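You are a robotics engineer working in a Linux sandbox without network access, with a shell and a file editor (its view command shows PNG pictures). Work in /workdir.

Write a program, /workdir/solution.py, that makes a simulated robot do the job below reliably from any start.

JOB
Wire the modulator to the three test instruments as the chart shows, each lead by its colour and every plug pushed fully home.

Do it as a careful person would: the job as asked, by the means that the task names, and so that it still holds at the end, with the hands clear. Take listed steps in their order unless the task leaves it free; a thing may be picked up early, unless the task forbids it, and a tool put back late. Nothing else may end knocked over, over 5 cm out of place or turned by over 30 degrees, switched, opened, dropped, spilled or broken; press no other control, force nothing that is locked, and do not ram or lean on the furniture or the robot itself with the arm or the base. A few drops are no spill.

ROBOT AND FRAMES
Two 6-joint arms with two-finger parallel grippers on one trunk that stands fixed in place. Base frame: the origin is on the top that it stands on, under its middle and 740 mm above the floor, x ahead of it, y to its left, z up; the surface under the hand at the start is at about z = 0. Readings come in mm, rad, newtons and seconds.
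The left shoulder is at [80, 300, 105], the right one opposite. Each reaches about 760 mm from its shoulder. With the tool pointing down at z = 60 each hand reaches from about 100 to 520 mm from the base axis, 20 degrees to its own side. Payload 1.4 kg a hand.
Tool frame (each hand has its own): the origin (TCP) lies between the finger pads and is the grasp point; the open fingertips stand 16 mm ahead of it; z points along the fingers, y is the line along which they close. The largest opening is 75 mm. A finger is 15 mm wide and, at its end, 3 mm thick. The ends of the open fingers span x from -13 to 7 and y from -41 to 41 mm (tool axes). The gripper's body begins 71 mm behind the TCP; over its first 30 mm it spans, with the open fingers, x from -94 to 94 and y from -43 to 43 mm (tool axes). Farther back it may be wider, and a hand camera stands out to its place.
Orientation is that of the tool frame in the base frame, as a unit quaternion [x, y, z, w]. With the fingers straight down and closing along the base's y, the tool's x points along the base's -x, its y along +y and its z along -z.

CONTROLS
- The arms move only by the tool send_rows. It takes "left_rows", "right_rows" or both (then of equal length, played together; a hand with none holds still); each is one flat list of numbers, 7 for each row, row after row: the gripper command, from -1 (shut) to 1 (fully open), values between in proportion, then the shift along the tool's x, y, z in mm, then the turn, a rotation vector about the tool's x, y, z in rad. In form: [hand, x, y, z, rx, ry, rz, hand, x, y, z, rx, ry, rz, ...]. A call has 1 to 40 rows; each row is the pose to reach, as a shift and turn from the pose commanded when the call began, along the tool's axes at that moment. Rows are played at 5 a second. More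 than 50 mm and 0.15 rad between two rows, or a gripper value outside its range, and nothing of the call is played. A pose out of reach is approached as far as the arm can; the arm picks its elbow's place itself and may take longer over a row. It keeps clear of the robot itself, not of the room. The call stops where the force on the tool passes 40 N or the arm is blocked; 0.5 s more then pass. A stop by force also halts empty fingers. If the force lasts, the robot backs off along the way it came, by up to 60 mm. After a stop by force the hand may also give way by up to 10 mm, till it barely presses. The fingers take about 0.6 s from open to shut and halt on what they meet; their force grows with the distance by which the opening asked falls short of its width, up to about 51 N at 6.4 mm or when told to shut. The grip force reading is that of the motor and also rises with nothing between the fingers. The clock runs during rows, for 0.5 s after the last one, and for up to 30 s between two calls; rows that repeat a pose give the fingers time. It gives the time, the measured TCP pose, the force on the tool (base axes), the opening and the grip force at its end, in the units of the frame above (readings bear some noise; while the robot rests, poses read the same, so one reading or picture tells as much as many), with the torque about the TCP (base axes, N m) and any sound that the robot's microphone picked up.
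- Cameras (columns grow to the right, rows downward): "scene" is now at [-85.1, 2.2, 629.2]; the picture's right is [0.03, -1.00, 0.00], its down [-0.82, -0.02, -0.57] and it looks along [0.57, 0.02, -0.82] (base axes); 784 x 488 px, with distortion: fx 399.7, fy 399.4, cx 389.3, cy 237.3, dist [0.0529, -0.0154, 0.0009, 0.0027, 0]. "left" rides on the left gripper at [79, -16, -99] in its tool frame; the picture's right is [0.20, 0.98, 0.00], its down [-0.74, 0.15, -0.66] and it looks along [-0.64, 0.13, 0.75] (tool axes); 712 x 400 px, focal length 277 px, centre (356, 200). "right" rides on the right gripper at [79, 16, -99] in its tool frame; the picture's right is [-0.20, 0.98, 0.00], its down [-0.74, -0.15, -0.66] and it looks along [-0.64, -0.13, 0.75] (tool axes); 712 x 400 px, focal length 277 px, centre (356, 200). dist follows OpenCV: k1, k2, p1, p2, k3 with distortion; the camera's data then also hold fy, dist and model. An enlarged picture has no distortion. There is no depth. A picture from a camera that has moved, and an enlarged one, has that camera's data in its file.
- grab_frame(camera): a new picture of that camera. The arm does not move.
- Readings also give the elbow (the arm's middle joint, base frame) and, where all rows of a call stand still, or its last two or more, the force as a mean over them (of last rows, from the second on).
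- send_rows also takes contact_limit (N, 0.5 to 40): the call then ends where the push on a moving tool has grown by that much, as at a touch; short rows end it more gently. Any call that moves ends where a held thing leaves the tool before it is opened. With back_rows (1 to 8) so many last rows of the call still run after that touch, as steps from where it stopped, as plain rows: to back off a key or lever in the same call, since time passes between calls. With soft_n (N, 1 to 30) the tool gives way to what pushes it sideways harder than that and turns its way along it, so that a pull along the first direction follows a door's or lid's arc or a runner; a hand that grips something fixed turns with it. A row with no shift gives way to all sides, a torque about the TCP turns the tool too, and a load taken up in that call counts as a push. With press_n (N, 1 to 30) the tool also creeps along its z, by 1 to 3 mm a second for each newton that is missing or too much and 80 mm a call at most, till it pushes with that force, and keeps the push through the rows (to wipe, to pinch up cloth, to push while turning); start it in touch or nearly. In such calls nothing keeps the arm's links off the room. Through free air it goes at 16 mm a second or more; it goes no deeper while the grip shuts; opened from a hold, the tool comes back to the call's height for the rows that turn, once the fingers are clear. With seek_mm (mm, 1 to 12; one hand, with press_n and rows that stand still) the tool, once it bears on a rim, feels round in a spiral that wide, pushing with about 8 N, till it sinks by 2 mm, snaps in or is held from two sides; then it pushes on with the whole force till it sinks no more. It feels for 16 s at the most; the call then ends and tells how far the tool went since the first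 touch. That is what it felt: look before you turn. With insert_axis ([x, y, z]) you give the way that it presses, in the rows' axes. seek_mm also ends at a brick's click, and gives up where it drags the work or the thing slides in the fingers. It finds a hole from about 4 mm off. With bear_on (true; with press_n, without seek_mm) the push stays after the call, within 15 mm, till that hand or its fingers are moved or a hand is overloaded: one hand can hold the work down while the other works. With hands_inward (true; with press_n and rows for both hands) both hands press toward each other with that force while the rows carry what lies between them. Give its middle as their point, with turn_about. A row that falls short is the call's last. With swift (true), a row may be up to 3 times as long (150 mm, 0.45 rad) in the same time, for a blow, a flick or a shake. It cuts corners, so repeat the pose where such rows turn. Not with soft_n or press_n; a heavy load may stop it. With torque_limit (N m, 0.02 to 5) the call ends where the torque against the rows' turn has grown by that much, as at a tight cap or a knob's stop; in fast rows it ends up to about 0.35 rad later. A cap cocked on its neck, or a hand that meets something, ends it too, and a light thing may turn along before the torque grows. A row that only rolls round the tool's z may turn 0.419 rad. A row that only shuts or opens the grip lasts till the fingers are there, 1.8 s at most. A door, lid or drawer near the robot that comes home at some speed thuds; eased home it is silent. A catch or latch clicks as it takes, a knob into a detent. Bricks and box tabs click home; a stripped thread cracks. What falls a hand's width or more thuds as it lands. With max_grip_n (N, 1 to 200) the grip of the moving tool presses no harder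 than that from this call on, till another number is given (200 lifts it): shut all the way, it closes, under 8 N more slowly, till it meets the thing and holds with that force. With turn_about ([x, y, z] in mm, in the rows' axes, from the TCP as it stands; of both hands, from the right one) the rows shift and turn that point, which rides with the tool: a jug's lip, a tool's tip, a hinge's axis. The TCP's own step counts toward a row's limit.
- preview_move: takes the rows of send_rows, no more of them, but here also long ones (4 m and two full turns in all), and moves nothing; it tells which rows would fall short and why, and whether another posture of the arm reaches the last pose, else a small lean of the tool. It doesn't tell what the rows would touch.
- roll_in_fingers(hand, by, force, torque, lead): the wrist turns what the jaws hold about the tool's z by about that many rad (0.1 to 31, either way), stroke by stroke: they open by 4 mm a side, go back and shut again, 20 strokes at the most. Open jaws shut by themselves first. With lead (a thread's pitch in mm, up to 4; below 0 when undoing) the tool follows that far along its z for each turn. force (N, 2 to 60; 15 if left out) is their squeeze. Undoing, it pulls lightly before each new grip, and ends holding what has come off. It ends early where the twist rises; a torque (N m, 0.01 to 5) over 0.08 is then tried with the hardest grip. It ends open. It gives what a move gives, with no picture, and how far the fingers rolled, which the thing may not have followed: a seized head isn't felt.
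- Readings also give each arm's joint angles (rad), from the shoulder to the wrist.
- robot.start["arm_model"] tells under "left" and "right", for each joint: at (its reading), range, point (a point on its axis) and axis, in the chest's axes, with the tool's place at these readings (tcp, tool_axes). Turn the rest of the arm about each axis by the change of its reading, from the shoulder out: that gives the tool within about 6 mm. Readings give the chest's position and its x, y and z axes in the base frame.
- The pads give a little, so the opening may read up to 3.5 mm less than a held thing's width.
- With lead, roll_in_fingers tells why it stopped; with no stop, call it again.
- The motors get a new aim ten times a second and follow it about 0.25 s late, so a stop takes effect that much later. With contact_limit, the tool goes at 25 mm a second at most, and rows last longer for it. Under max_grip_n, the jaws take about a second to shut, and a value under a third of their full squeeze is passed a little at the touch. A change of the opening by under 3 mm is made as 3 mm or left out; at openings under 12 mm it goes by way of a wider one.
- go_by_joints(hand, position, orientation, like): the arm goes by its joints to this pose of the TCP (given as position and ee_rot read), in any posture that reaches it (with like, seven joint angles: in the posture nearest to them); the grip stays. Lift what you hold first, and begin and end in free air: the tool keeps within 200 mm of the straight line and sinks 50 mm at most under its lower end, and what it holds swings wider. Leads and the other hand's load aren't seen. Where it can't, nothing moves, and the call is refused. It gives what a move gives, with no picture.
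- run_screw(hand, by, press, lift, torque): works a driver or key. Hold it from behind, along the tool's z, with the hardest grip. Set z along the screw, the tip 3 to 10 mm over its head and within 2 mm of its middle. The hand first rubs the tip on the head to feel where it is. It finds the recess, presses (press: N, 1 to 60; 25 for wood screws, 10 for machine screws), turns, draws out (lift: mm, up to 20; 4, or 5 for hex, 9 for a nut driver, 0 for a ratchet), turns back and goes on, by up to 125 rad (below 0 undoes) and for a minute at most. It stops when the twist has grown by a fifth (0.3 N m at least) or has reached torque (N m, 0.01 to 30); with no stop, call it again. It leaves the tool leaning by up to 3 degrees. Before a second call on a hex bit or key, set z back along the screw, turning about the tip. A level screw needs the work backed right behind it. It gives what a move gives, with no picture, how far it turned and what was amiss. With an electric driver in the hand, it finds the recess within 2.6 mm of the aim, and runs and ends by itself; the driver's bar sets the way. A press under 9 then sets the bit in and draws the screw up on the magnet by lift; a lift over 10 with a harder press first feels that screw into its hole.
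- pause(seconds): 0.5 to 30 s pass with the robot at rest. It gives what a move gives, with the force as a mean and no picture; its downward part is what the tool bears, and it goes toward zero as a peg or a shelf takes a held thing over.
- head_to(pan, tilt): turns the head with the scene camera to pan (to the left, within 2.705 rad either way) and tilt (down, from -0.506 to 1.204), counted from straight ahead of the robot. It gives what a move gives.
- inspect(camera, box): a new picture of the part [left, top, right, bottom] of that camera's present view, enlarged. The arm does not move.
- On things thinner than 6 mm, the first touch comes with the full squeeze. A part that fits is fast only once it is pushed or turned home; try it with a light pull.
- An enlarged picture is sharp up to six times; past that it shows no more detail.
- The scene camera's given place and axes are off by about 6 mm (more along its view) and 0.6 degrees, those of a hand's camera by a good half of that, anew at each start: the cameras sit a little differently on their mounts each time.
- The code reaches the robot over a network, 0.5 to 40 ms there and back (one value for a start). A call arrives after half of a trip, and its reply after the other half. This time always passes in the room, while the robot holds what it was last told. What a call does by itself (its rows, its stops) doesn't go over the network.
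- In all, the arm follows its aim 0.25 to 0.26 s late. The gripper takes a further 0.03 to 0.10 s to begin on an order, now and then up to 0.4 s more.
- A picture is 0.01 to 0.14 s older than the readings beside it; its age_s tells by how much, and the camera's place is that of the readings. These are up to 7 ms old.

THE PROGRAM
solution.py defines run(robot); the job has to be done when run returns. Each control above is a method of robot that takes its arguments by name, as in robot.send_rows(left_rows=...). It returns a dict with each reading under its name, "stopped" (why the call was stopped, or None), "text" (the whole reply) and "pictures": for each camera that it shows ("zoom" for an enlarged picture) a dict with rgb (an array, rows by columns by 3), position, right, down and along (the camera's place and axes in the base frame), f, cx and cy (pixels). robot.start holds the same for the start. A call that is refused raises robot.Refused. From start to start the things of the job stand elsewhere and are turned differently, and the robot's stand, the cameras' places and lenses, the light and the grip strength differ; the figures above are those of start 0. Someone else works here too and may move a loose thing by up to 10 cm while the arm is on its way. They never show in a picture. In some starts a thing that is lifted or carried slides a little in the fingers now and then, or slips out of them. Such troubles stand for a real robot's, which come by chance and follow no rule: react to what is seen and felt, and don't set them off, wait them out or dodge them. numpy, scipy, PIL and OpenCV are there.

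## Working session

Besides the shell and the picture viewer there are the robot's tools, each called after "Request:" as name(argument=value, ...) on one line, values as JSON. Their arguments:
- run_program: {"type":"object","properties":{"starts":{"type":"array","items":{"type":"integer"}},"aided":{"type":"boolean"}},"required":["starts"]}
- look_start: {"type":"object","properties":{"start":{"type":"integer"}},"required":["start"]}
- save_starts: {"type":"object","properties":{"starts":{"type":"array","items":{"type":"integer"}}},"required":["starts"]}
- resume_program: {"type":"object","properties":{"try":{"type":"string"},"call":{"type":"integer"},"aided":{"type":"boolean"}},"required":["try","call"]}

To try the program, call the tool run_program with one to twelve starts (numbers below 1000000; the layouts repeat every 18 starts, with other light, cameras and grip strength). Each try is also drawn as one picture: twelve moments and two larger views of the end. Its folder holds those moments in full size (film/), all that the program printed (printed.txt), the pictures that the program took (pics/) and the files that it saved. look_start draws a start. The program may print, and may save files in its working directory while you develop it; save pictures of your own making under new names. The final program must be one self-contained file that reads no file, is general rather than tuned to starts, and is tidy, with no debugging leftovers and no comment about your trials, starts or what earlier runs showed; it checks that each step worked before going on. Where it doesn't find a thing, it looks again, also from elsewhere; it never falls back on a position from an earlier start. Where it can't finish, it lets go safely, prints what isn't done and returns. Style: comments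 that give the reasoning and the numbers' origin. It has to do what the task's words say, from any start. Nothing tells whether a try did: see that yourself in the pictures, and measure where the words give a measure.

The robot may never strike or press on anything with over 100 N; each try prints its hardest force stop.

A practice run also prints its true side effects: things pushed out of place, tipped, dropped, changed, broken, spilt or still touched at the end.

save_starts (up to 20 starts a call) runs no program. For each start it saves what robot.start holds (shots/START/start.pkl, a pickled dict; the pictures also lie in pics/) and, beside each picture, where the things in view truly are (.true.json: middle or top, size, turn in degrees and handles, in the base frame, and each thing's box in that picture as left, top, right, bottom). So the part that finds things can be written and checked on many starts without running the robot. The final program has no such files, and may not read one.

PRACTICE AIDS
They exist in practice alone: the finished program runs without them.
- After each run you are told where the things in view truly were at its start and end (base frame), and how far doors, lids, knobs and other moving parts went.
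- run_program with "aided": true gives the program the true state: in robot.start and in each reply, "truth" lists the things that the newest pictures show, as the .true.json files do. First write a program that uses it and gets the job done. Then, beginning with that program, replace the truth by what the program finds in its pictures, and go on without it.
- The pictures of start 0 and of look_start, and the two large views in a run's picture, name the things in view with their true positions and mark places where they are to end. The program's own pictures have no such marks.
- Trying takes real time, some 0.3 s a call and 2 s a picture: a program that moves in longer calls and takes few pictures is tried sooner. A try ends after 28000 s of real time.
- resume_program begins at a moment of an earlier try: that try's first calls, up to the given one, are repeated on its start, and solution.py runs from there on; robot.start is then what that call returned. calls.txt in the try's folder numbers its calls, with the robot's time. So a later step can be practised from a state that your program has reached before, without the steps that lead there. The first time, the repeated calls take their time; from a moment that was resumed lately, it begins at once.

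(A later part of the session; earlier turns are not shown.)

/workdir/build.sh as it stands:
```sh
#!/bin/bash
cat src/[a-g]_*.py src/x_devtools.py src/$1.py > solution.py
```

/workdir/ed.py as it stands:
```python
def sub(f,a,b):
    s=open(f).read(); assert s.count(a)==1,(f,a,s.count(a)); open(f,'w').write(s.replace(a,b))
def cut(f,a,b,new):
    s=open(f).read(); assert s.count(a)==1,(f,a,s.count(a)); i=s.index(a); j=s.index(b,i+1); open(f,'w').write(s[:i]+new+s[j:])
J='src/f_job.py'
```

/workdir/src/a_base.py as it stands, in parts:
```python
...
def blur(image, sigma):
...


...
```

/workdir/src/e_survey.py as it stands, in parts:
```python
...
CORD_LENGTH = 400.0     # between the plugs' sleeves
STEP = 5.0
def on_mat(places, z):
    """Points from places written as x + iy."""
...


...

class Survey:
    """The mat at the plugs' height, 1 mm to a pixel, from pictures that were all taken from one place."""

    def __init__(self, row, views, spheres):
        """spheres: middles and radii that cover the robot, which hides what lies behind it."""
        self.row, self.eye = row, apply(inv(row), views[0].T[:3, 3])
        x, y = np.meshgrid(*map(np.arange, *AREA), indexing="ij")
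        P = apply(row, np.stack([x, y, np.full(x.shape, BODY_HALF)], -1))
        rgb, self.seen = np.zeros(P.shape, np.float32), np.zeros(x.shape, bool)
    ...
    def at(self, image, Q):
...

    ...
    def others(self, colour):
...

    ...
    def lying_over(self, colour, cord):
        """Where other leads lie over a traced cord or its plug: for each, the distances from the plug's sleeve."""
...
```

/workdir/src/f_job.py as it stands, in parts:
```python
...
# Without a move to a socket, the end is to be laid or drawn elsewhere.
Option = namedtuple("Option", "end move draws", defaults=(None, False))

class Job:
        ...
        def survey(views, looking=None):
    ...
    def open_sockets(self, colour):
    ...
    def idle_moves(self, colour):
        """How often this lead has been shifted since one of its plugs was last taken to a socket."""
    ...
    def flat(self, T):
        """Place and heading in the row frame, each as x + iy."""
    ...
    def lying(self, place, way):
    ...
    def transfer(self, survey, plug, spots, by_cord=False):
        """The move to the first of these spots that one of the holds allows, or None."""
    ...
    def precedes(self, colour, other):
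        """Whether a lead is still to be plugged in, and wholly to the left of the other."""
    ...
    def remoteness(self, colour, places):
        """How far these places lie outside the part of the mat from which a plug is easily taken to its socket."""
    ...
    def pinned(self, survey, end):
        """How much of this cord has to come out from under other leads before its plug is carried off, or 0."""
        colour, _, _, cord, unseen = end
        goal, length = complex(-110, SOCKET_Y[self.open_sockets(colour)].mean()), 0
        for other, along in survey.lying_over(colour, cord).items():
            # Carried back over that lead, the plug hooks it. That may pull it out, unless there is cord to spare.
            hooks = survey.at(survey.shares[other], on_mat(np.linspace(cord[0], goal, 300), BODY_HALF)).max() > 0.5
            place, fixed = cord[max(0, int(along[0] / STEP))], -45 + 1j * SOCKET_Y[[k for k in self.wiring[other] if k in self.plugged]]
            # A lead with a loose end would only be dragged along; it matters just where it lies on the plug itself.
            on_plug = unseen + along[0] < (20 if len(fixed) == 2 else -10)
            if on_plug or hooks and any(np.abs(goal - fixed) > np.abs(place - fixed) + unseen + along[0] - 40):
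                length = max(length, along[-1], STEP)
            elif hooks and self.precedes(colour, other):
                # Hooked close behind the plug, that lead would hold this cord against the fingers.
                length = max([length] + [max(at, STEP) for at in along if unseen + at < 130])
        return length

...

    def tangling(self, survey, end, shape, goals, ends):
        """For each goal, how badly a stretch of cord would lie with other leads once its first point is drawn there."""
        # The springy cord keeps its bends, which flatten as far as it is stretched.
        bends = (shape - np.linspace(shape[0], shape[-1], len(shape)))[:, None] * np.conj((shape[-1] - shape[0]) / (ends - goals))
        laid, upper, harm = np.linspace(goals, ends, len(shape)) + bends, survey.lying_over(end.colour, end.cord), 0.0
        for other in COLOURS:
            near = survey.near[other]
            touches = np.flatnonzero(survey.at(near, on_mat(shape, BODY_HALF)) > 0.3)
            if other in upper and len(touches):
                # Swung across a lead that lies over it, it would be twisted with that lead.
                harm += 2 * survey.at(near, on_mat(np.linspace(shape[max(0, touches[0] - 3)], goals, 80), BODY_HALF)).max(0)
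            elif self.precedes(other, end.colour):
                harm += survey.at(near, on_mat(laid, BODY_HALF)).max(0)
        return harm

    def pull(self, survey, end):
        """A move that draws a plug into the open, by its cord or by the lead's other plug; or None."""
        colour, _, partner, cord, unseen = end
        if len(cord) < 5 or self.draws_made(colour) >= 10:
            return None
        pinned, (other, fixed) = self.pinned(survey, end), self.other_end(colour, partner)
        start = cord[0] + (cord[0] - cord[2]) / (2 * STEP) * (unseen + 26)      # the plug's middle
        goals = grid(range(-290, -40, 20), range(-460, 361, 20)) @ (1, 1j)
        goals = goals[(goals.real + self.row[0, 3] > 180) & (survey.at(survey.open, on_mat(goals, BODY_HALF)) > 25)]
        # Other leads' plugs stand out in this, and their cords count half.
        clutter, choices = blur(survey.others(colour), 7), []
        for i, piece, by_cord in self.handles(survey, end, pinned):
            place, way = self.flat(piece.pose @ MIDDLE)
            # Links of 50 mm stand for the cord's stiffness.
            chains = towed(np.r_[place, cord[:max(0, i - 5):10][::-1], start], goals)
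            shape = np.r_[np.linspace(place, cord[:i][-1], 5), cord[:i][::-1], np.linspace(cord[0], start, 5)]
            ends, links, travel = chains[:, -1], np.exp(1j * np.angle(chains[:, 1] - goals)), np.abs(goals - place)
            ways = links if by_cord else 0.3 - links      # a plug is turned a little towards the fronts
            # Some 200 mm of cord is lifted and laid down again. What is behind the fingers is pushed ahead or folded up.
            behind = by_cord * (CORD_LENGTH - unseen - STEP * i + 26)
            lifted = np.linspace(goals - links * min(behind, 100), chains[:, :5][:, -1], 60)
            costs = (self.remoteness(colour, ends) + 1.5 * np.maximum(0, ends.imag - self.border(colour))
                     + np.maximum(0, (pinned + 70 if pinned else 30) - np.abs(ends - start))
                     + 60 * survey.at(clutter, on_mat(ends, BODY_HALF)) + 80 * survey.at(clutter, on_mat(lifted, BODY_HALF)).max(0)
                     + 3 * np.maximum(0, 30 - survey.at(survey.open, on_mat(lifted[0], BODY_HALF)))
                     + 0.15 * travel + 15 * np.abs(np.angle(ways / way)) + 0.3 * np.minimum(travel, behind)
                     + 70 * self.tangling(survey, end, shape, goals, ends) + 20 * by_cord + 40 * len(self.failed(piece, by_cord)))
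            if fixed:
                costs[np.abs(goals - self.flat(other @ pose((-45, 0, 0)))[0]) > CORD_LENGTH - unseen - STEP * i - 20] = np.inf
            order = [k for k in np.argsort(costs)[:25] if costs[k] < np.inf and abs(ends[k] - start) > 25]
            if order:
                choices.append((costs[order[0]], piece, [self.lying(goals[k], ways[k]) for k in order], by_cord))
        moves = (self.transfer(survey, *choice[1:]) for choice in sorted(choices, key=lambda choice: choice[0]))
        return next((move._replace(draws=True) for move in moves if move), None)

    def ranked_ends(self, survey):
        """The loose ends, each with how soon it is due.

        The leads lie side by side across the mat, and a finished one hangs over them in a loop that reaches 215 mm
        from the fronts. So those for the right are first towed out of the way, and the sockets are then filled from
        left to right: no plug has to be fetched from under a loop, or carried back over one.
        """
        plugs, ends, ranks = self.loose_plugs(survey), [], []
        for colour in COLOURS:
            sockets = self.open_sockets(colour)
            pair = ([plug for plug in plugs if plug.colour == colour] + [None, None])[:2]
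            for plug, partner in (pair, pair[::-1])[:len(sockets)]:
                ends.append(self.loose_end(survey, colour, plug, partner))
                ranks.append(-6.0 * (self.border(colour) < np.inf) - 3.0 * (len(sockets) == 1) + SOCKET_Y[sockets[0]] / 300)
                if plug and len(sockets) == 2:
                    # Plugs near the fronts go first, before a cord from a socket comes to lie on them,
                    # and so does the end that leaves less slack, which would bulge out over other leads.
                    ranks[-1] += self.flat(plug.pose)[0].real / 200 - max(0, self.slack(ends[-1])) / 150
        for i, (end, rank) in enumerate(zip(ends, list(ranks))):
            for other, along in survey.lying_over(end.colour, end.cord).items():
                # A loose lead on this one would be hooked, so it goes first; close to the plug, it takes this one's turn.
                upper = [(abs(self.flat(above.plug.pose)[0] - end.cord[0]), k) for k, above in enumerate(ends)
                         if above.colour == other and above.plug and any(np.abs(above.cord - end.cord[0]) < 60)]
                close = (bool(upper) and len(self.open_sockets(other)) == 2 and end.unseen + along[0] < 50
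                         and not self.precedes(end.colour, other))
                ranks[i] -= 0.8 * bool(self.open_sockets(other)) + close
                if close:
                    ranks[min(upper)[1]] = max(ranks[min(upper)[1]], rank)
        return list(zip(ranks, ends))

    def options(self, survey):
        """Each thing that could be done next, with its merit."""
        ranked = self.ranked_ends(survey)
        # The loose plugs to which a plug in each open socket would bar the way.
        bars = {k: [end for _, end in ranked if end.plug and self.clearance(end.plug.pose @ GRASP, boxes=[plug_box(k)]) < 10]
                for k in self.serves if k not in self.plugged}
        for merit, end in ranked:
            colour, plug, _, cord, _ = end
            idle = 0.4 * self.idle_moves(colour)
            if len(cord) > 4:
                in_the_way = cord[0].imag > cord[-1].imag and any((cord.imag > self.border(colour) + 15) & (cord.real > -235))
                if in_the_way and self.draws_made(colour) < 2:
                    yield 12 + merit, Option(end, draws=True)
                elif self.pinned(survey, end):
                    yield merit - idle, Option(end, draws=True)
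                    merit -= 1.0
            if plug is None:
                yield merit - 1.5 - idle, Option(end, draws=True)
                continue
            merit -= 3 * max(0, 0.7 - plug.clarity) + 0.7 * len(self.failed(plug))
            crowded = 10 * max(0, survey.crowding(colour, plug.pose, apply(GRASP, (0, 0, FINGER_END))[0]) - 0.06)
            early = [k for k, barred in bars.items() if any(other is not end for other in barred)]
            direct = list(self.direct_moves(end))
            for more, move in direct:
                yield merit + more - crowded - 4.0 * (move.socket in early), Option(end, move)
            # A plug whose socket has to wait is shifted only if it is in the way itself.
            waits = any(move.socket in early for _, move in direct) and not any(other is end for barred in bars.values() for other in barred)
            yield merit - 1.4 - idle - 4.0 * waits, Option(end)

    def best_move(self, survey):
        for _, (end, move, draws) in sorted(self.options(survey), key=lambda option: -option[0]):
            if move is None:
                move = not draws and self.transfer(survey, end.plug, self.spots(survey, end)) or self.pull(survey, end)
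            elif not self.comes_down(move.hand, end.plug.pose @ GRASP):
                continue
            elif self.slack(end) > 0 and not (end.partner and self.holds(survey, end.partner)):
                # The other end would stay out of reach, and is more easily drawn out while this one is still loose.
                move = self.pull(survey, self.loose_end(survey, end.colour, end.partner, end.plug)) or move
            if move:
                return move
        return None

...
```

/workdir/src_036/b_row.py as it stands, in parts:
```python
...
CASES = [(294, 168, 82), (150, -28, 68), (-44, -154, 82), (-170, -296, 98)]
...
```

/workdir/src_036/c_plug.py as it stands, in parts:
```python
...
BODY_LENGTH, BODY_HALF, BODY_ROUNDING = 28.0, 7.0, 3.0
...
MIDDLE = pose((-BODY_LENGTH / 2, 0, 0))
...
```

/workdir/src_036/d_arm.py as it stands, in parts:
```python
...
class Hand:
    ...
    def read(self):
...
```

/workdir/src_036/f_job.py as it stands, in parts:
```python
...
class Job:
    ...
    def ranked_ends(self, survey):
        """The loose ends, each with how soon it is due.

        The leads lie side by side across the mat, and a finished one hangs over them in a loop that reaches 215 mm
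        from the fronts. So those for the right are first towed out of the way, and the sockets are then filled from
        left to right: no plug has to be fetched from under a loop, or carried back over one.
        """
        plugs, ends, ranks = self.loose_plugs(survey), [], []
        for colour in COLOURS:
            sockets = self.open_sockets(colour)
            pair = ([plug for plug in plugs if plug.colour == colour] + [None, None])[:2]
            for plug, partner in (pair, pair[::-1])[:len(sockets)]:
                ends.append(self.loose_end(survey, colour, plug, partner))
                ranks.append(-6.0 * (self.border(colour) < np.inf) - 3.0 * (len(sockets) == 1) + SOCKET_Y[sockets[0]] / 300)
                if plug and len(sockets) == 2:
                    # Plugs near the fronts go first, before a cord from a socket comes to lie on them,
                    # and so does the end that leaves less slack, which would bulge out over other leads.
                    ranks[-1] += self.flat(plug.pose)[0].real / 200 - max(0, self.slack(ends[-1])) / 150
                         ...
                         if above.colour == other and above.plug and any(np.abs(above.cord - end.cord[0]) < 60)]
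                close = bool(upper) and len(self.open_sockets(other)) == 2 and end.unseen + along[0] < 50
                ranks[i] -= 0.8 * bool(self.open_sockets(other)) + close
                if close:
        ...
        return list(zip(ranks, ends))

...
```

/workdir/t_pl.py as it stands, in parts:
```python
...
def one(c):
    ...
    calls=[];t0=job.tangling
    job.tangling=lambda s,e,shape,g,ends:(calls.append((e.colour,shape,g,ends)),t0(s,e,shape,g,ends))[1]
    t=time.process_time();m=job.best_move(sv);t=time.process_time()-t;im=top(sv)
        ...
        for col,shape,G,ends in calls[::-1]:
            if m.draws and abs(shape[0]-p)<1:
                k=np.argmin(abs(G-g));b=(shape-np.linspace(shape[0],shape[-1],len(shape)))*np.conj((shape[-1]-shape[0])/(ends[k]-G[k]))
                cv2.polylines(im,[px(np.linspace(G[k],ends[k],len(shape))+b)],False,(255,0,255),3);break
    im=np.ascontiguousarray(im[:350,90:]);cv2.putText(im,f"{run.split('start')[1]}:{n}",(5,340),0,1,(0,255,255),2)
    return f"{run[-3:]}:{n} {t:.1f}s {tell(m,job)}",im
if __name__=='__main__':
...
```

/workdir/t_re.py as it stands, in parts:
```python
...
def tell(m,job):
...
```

View /workdir/pics/m.png

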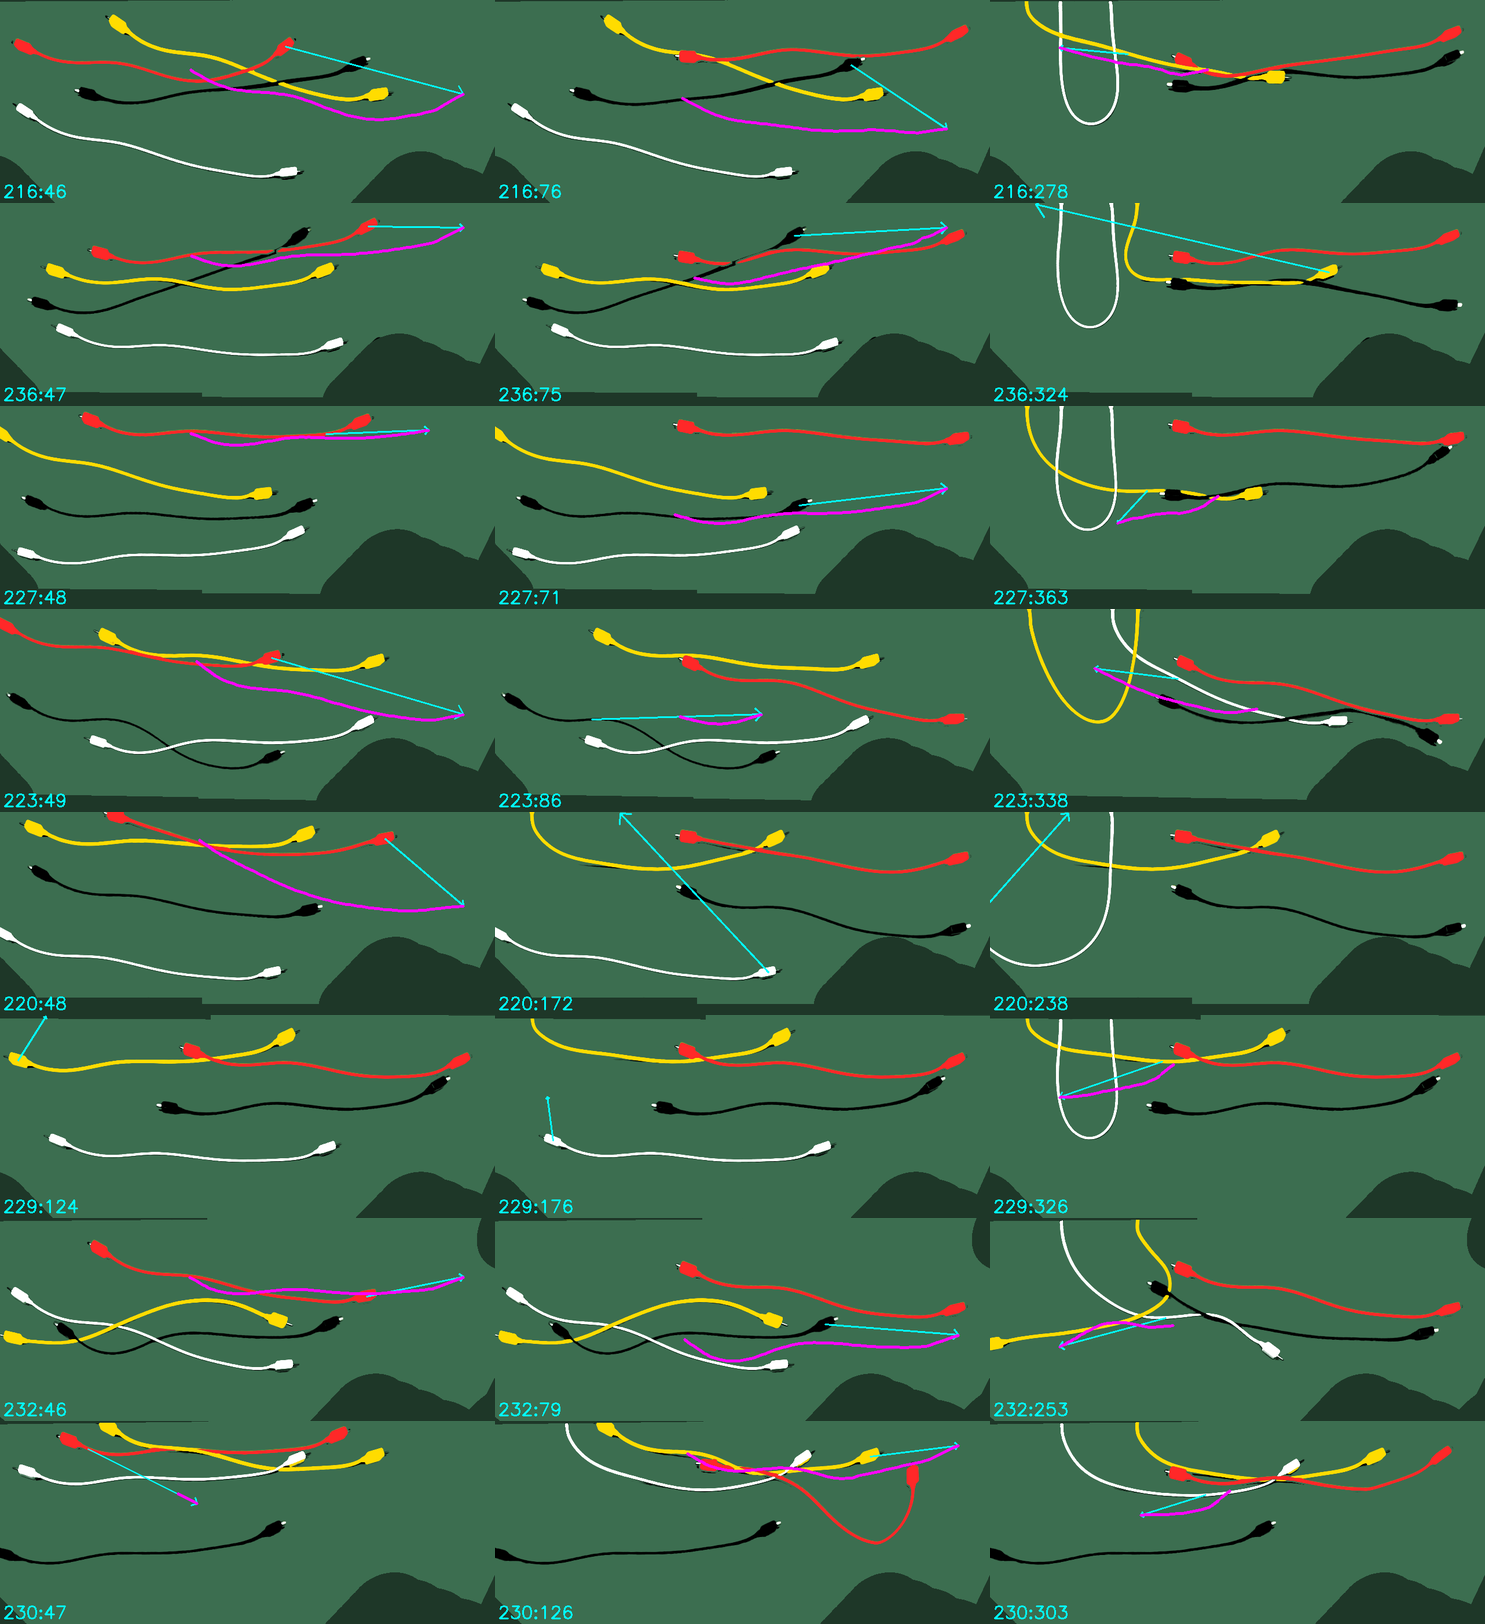

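```bash
cd /workdir && python3 - <<'E'
exec(open('ed.py').read())
sub(J,'''            elif hooks and self.precedes(colour, other):
                # Hooked close behind the plug, that lead would hold this cord against the fingers.
                length = max([length] + [max(at, STEP) for at in along if unseen + at < 130])
''','')
sub(J,'''                close = (bool(upper) and len(self.open_sockets(other)) == 2 and end.unseen + along[0] < 50
                         and not self.precedes(end.colour, other))
''','''                close = bool(upper) and len(self.open_sockets(other)) == 2 and end.unseen + along[0] < 50
''')
sub(J,'''                     + 70 * self.tangling(survey, end, shape, goals, ends) + 20 * by_cord''','''                     + 20 * by_cord''')
sub(J,'''            shape = np.r_[np.linspace(place, cord[:i][-1], 5), cord[:i][::-1], np.linspace(cord[0], start, 5)]
''','')
sub(J,'''            order = [k for k in np.argsort(costs)[:25] if costs[k] < np.inf and abs(ends[k] - start) > 25]
            if order:
                choices.append((costs[order[0]], piece,''','''            shape = np.r_[np.linspace(place, cord[:i][-1], 5), cord[:i][::-1], np.linspace(cord[0], start, 5)]
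            harm = 70 * self.tangling(survey, end, shape, goals, ends)
            order = [k for k in np.argsort(costs + harm)[:25] if costs[k] < np.inf and abs(ends[k] - start) > 25]
            if order:
                choices.append((costs[order].min(), piece,''')
sub(J,'''        goals = goals[(goals.real + self.row[0, 3] > 180) & (survey.at(survey.open, on_mat(goals, BODY_HALF)) > 25)]
''','''        before_fronts = (goals.real > -60) & (goals.imag > CASES[-1][1] - 40)
        goals = goals[(goals.real + self.row[0, 3] > 180) & ~before_fronts & (survey.at(survey.open, on_mat(goals, BODY_HALF)) > 25)]
''')
sub(J,'''    def ranked_ends(self, survey):
''','''    def lift_off(self, survey, end):
        """A move that swings a loose lead by this plug, round its other one, off the leads that precede it; or None."""
        colour, plug, partner, cord, _ = end
        if not (plug and partner and len(cord) > 50):
            return None
        (place, way), pivot = self.flat(plug.pose @ MIDDLE), self.flat(partner.pose @ MIDDLE)[0]
        swings = np.exp(1j * np.radians(np.r_[-30:-3, 4:31]))
        goals = pivot + (place - pivot) * swings
        shape = np.r_[np.linspace(place, cord[0], 5), cord, np.linspace(cord[-1], pivot, 5)]
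        harm = self.tangling(survey, end, shape, goals, np.full(len(goals), pivot))
        body = on_mat(goals[:, None] + way * swings[:, None] * (-30, -15, 0, 19), BODY_HALF)
        crowding = survey.at(blur(survey.others(colour), 9), body).max(1)
        costs = 0.3 * np.abs(goals - place) + self.remoteness(colour, goals) + 200 * harm + 150 * crowding
        free = (harm < 0.3) & (goals.real < -45) & (goals.real + self.row[0, 3] > 160) & (survey.at(survey.open, body).min(1) > 20)
        return self.transfer(survey, plug, (self.lying(goals[k], way * swings[k]) for k in np.argsort(costs) if free[k]))

    def ranked_ends(self, survey):
''')
sub(J,'''Option = namedtuple("Option", "end move draws", defaults=(None, False))''','''Option = namedtuple("Option", "end move draws lifts", defaults=(None, False, False))''')
sub(J,'''            if plug is None:
                yield merit - 1.5''','''            if len(self.open_sockets(colour)) == 1:
                # Carried back over a lead that lies on its cord, the last plug would hook it.
                for other, along in survey.lying_over(colour, cord).items():
                    if self.precedes(colour, other) and self.idle_moves(other) < 4:
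                        crossing = cord[max(0, int(along[0] / STEP))]
                        for above in (above for _, above in ranked if above.colour == other and above.plug):
                            yield due + 2.5 - abs(self.flat(above.plug.pose)[0] - crossing) / 1000, Option(above, lifts=True)
            if plug is None:
                yield merit - 1.5''')
sub(J,'''            idle = 0.4 * self.idle_moves(colour)
''','''            due, idle = merit, 0.4 * self.idle_moves(colour)
''')
sub(J,'''        for _, (end, move, draws) in sorted(self.options(survey), key=lambda option: -option[0]):
            if move is None:''','''        for _, (end, move, draws, lifts) in sorted(self.options(survey), key=lambda option: -option[0]):
            if lifts:
                move = self.lift_off(survey, end)
            elif move is None:''')
s=open('t_pl.py').read().replace("if m.draws and abs(shape[0]-p)<1","if m.spot is not None and abs(shape[0]-p)<1");open('t_pl.py','w').write(s)
E
time python3 t_pl.py 216:46,76,278 236:47,75,324 227:48,71,363 223:49,86,338 220:48,172,238 229:124,176,326 232:46,79,253 230:47,126,303 225:190 231:352 222:271
```

```text
216:46 3.8s tow red r (-89,-153)->(-170,-460); 216:76 2.8s tow black r (-120,-275)->(-230,-440); 216:278 3.3s black r (-157,9)->5; 236:47 3.3s tow red r (-48,-297)->(-50,-460); 236:75 2.2s tow black r (-64,-177)->(-50,-440); 236:324 2.3s black r (-185,-451)->(-153,-453); 227:48 1.4s CORD red r (-57,-224)->(-50,-400); 227:71 2.4s tow black r (-180,-186)->(-150,-440); 227:363 1.9s black r (-162,23)->(-130,27); 223:49 3.7s tow red r (-92,-129)->(-190,-460); 223:86 4.3s tow black r (-264,-130)->(-70,-400); 223:338 3.5s black r (-168,33)->(-68,8); 220:48 3.8s tow red r (-54,-325)->(-170,-460); 220:172 4.0s white l (-284,-132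)->2; 220:238 2.1s white l (-206,378)->1; 229:124 3.8s yellow l (-86,309)->0; 229:176 4.4s red r (-71,7)->(-119,6); 229:326 4.0s red r (-71,7)->(-119,6); 232:46 4.5s tow red r (-143,-294)->(-110,-460); 232:79 4.1s tow black r (-191,-230)->(-210,-460); 232:253 4.2s black r (-130,47)->(-52,27); 230:47 2.9s CORD red r (-63,-95)->(-50,-340); 230:126 5.9s tow yellow r (-69,-308)->(-50,-460); 230:303 3.5s red r (-100,15)->(-163,6); 225:190 3.6s white l (-196,288)->(-110,275); 231:352 2.9s red r (-112,-458)->(-185,-451); 222:271 2.9s red r (-106,10)->(-139,5)
real	0m52.263s
user	1m35.470s
sys	0m0.820s
```

View /workdir/pics/m.png

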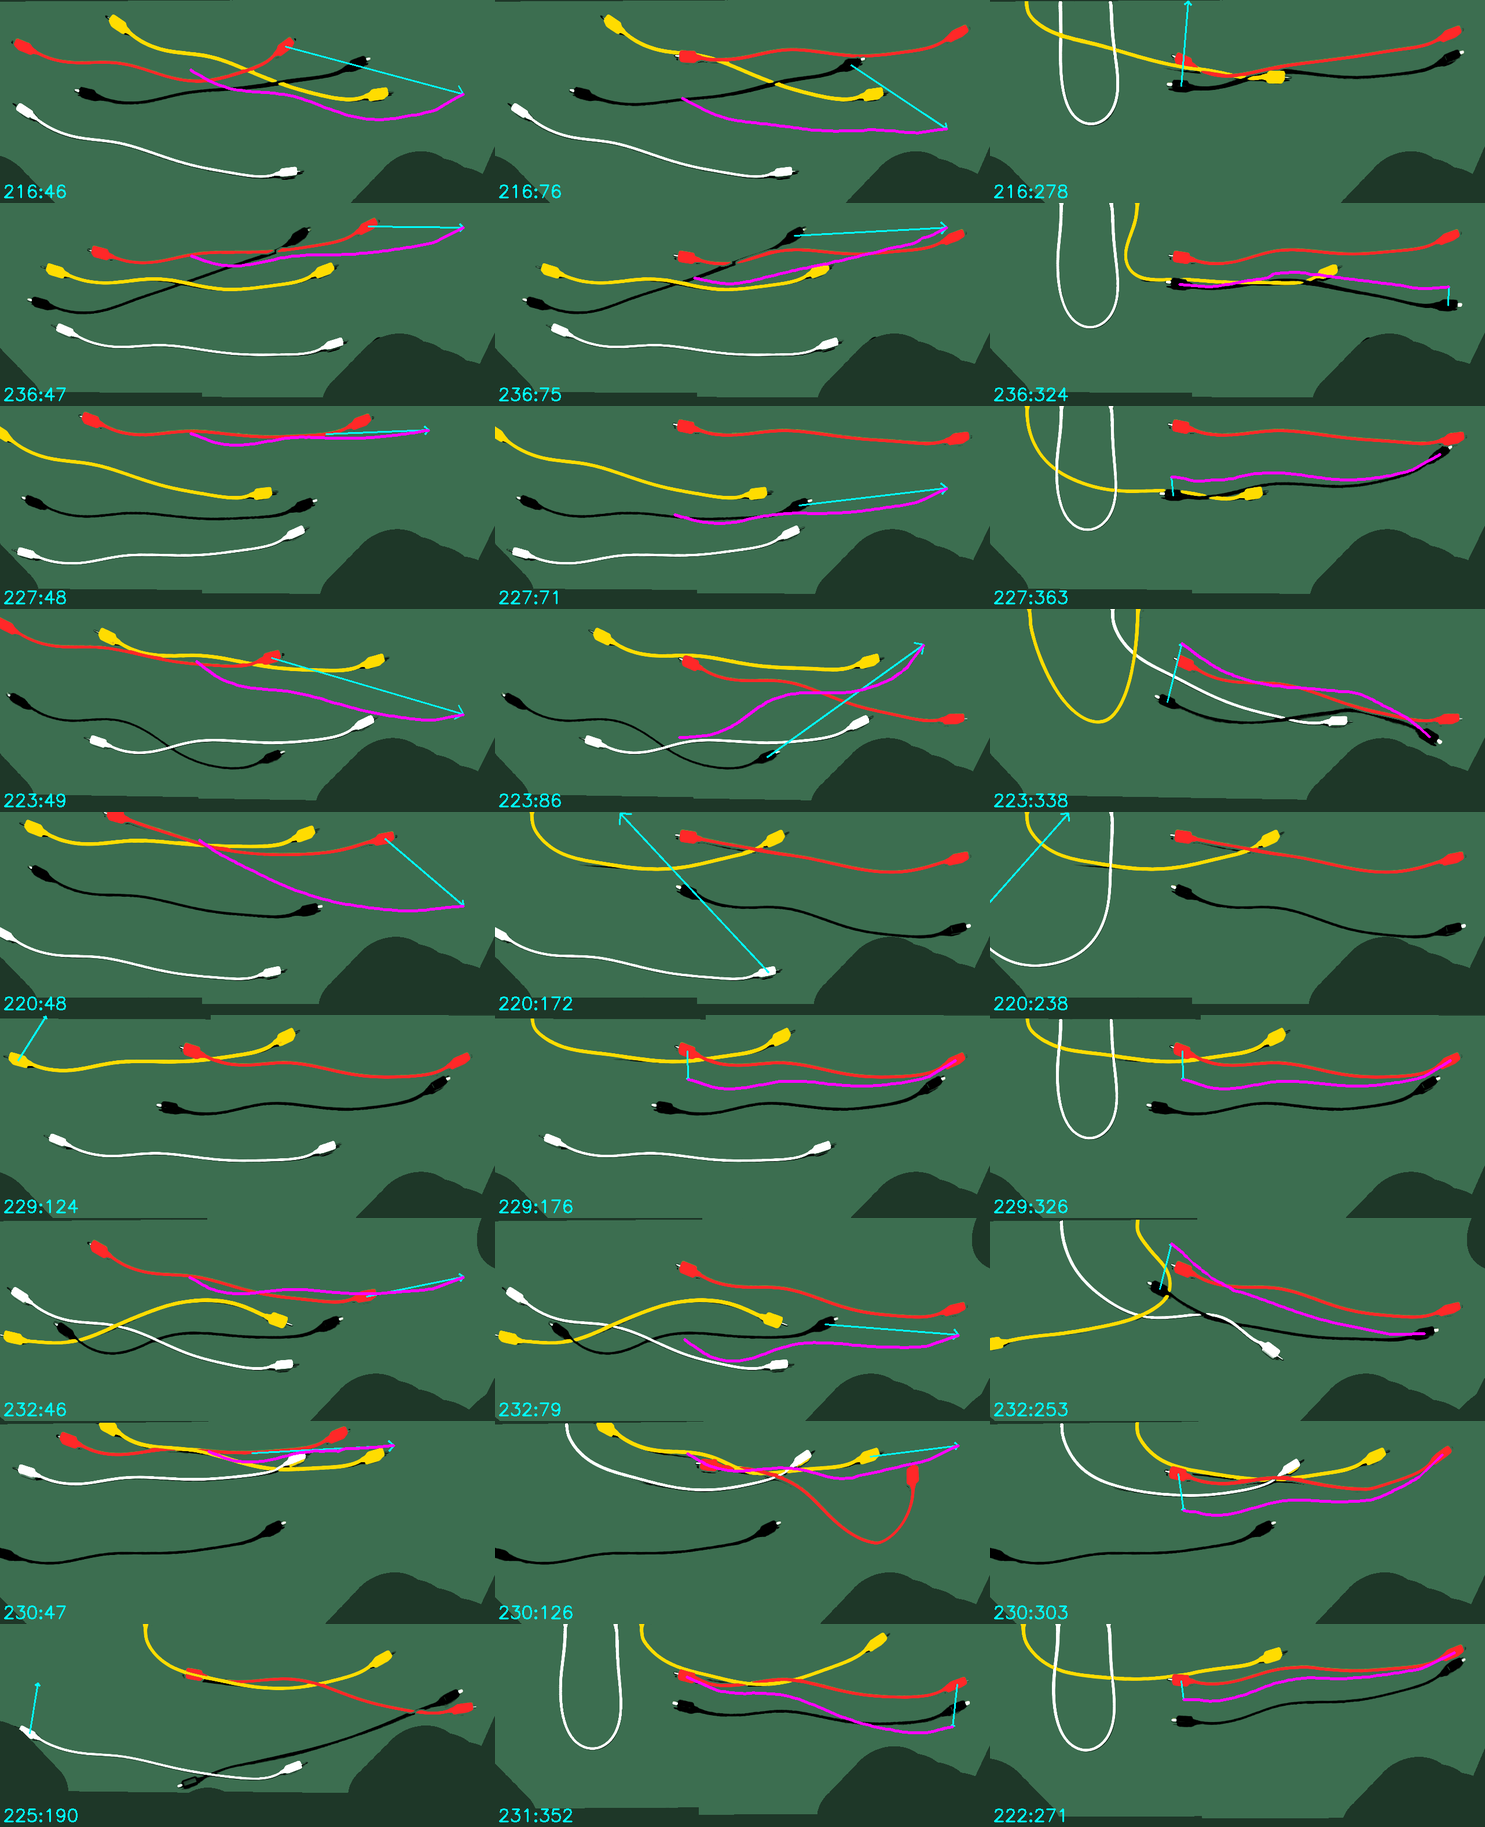

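```bash
cd /workdir && python3 - <<'E'
exec(open('ed.py').read())
cut(J,'    def tangling(','    def pull(','''    def tangling(self, survey, colour, shape, laid):
        """How badly a stretch of cord would lie with other leads, for each way in which it may be laid."""
        upper, harm = survey.lying_over(colour, shape), np.zeros(laid.shape[1])
        for other, near in survey.near.items():
            if other in upper:
                # Swung across a lead that lies over it, it would be twisted with that lead.
                held = shape[max(0, int(upper[other][0] / STEP) - 12)]
                harm += 2 * survey.at(near, on_mat(np.linspace(held, laid[0], 80), BODY_HALF)).max(0)
            elif self.precedes(other, colour):
                harm += survey.at(near, on_mat(laid, BODY_HALF)).max(0)
        return harm

''')
sub('src/e_survey.py','''class Survey:''','''def relaid(shape, heads, tails):
    """A stretch of cord with its ends at other places. Being springy, it keeps its bends, less so as it is stretched."""
    bends = shape - np.linspace(shape[0], shape[-1], len(shape))
    return np.linspace(heads, tails, len(shape)) + bends[:, None] * np.conj((shape[-1] - shape[0]) / (tails - heads))


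class Survey:''')
sub(J,'''            # Some 200 mm of cord is lifted and laid down again. What is behind the fingers is pushed ahead or folded up.
            behind = by_cord * (CORD_LENGTH - unseen - STEP * i + 26)
            lifted = np.linspace(goals - links * min(behind, 100), chains[:, :5][:, -1], 60)
''','''            shape = np.r_[np.linspace(place, cord[:i][-1], 5), cord[:i][::-1], np.linspace(cord[0], start, 5)]
            laid = relaid(shape, goals, ends)
            # Some 300 mm of cord is lifted and laid down again. What is behind the fingers is pushed ahead or folded up.
            behind = by_cord * (CORD_LENGTH - unseen - STEP * i + 26)
            lifted = np.r_[np.linspace(goals - links * min(behind, 100), goals, 20), laid[:60]]
''')
sub(J,'''            shape = np.r_[np.linspace(place, cord[:i][-1], 5), cord[:i][::-1], np.linspace(cord[0], start, 5)]
            harm = 70 * self.tangling(survey, end, shape, goals, ends)
''','''            harm = 70 * self.tangling(survey, colour, shape, laid)
''')
sub(J,'''        harm = self.tangling(survey, end, shape, goals, np.full(len(goals), pivot))
''','''        harm = self.tangling(survey, colour, shape, relaid(shape, goals, pivot))
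''')
sub(J,'''yield due + 2.5 - abs(''','''yield 4 - abs(''')
sub(J,'''            due, idle = merit, 0.4 * self.idle_moves(colour)
''','''            idle = 0.4 * self.idle_moves(colour)
''')
s=open('t_pl.py').read()
s=s.replace("job.tangling=lambda s,e,shape,g,ends:(calls.append((e.colour,shape,g,ends)),t0(s,e,shape,g,ends))[1]","job.tangling=lambda s,c,shape,laid:(calls.append((t0(s,c,shape,laid),shape,laid[0],laid)),calls[-1][0])[1];hm=''")
s=s.replace("k=np.argmin(abs(G-g));b=(shape-np.linspace(shape[0],shape[-1],len(shape)))*np.conj((shape[-1]-shape[0])/(ends[k]-G[k]))","k=np.argmin(abs(G-g));hm=f'h{col[k]:.1f}'")
s=s.replace("px(np.linspace(G[k],ends[k],len(shape))+b)","px(ends[:,k])").replace('{tell(m,job)}"','{tell(m,job)} {hm}"').replace("3,.58)","4,.44)")
open('t_pl.py','w').write(s)
E
time python3 t_pl.py 216:46,76,278 236:47,75,324 227:71,363 223:49,86,338 220:48,172,238 229:176 232:46,79,253 230:47,126,303 225:48,94,190 231:47,84,352 222:271 228:48,74 237:47,82
```

```text
216:46 2.1s tow red r (-89,-153)->(-190,-460) h0.0; 216:76 2.5s tow black r (-120,-275)->(-190,-460) h0.0; 216:278 3.5s black r (-157,9)->(-189,5) h0.0; 236:47 1.6s tow red r (-48,-297)->(-50,-460) h0.0; 236:75 2.3s tow black r (-64,-177)->(-50,-440) h0.0; 236:324 2.5s black r (-149,12)->(-181,14) h0.0; 227:71 1.8s tow black r (-180,-186)->(-170,-440) h0.4; 227:363 1.4s black r (-162,23)->(-130,27) h0.0; 223:49 2.7s tow red r (-92,-129)->(-170,-460) h0.8; 223:86 3.3s tow black r (-264,-130)->(-210,-420) h0.3; 223:338 2.1s black r (-168,33)->(-200,36) h0.0; 220:48 2.1s tow red r (-54,-325)->(-170,-460) h0.4; 220:172 1.8s red r (-51,5)->(-125,5) h0.0; 220:238 2.2s red r (-51,5)->(-125,5) h0.0; 229:176 3.3s red r (-71,7)->(-119,6) h0.0; 232:46 3.4s tow red r (-143,-294)->(-110,-460) h0.0; 232:79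 2.8s tow black r (-191,-230)->(-210,-460) h0.0; 232:253 3.4s black r (-130,47)->(-52,27) h0.0; 230:47 1.7s CORD red r (-62,-110)->(-50,-340) h2.5; 230:126 4.1s tow yellow r (-69,-308)->(-50,-400) h0.0; 230:303 2.5s black r (-194,-133)->(-162,-129) h0.0; 225:48 1.9s tow black r (-177,-248)->(-150,-440) h0.7; 225:94 2.1s tow black r (-177,-248)->(-150,-420) h0.8; 225:190 1.9s white l (-196,288)->(-110,275) ; 231:47 1.8s tow red r (-110,-226)->(-170,-460) h1.0; 231:84 2.0s tow black r (-166,-179)->(-190,-440) h0.1; 231:352 2.2s yellow r (-38,-322)->(-210,-250) ; 222:271 1.8s red r (-106,10)->(-139,5) h0.0; 228:48 1.9s tow red r (-64,-144)->(-70,-460) h0.0; 228:74 2.7s tow black r (-175,-188)->(-50,-440) h0.9; 237:47 2.1s tow black r (-188,-214)->(-210,-460) h0.0; 237:82 1.8s tow red r (-54,-193)->(-110,-440) h0.0
real	0m41.536s
user	1m18.374s
sys	0m0.764s
```

View /workdir/pics/m.png

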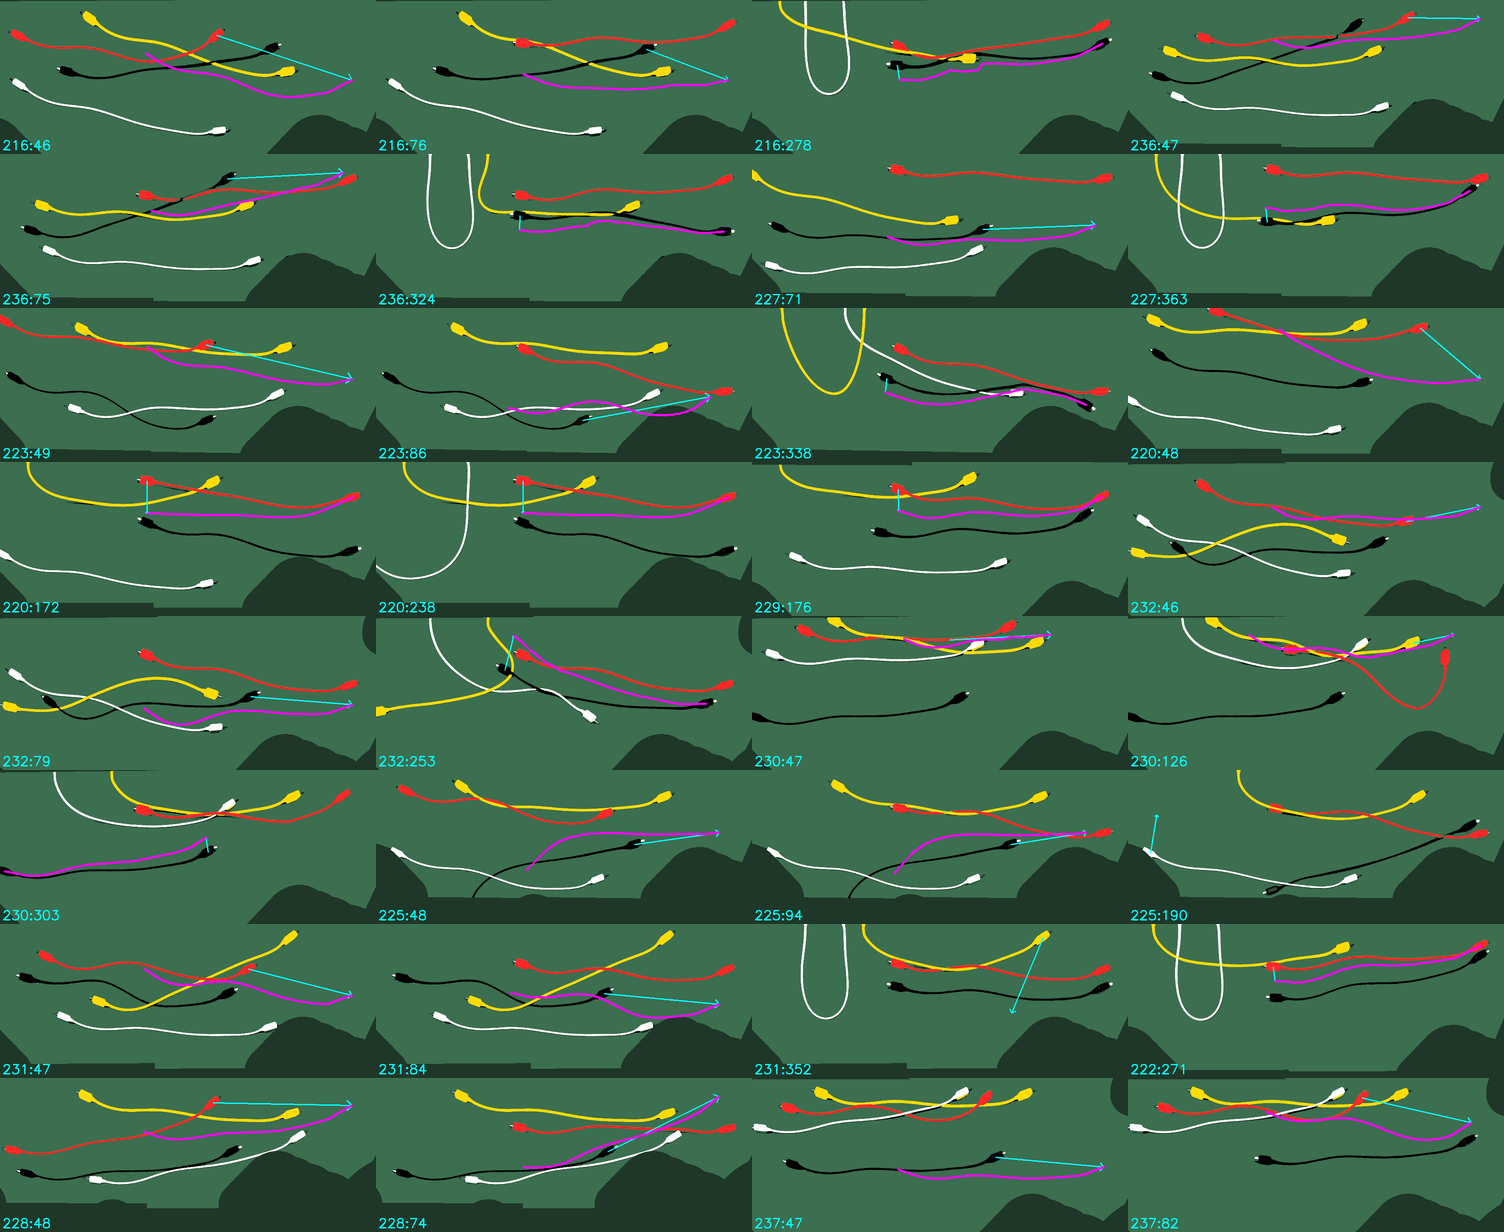

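```bash
cd /workdir && python3 - <<'E'
exec(open('ed.py').read())
sub(J,'''            elif self.precedes(other, colour):
                harm +=''','''            if self.precedes(other, colour):
                harm +=''')
cut(J,'''            if len(self.open_sockets(colour)) == 1:
                # Carried back over''','''            if plug is None:
                yield merit - 1.5''','''            for above, distance in self.hooked(survey, end, [other for _, other in ranked]):
                yield 4 - distance / 1000, Option(above, lifts=True)
''')
sub(J,'''    def lift_off(self, survey, end):
''','''    def hooked(self, survey, end, ends):
        """The ends of later leads that this lead's last plug would hook on its way back, and how far each is from the crossing."""
        for other, along in survey.lying_over(end.colour, end.cord).items():
            if len(self.open_sockets(end.colour)) == 1 and self.precedes(end.colour, other) and self.idle_moves(other) < 3:
                crossing = end.cord[max(0, int(along[0] / STEP))]
                # A shadow can pass for black cord, so the other lead has to be traced to there.
                yield from ((above, abs(above.cord[0] - crossing)) for above in ends
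                            if above.colour == other and any(np.abs(above.cord - crossing) < 45))

    def lift_off(self, survey, end):
''')
E
python3 t_pl.py 216:46,76,278 236:47,75,324 227:71,363 223:86,338 220:172 229:176 232:79,253 230:47,303 225:190 231:352 222:271 237:82 && ./build.sh x_dev
```

```text
216:46 2.6s tow red r (-89,-153)->(-190,-460) h0.0; 216:76 2.4s tow black r (-120,-275)->(-190,-460) h0.0; 216:278 3.0s black r (-157,9)->(-189,5) h0.0; 236:47 2.3s tow red r (-48,-297)->(-50,-460) h0.0; 236:75 2.0s tow black r (-64,-177)->(-50,-440) h1.0; 236:324 2.8s black r (-149,12)->(-189,14) h0.0; 227:71 2.3s tow black r (-180,-186)->(-170,-440) h0.4; 227:363 1.6s black r (-162,23)->(-130,27) h0.0; 223:86 4.3s tow black r (-264,-130)->(-210,-420) h1.3; 223:338 3.7s white r (-201,-261)->(-250,-225) ; 220:172 2.5s red r (-51,5)->(-125,5) h0.0; 229:176 2.4s red r (-71,7)->(-119,6) h0.0; 232:79 3.7s tow black r (-191,-230)->(-210,-460) h0.6; 232:253 3.5s black r (-130,47)->(-52,27) h0.0; 230:47 1.7s CORD red r (-62,-110)->(-270,-440) h3.0; 230:303 3.3s red r (-100,15)->4 ; 225:190 2.3s white l (-196,288)->(-110,275) ; 231:352 2.9s yellow r (-38,-322)->(-210,-250) ; 222:271 2.3s red r (-106,10)->(-139,5) h0.0; 237:82 1.5s tow red r (-54,-193)->(-110,-440) h1.0
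```

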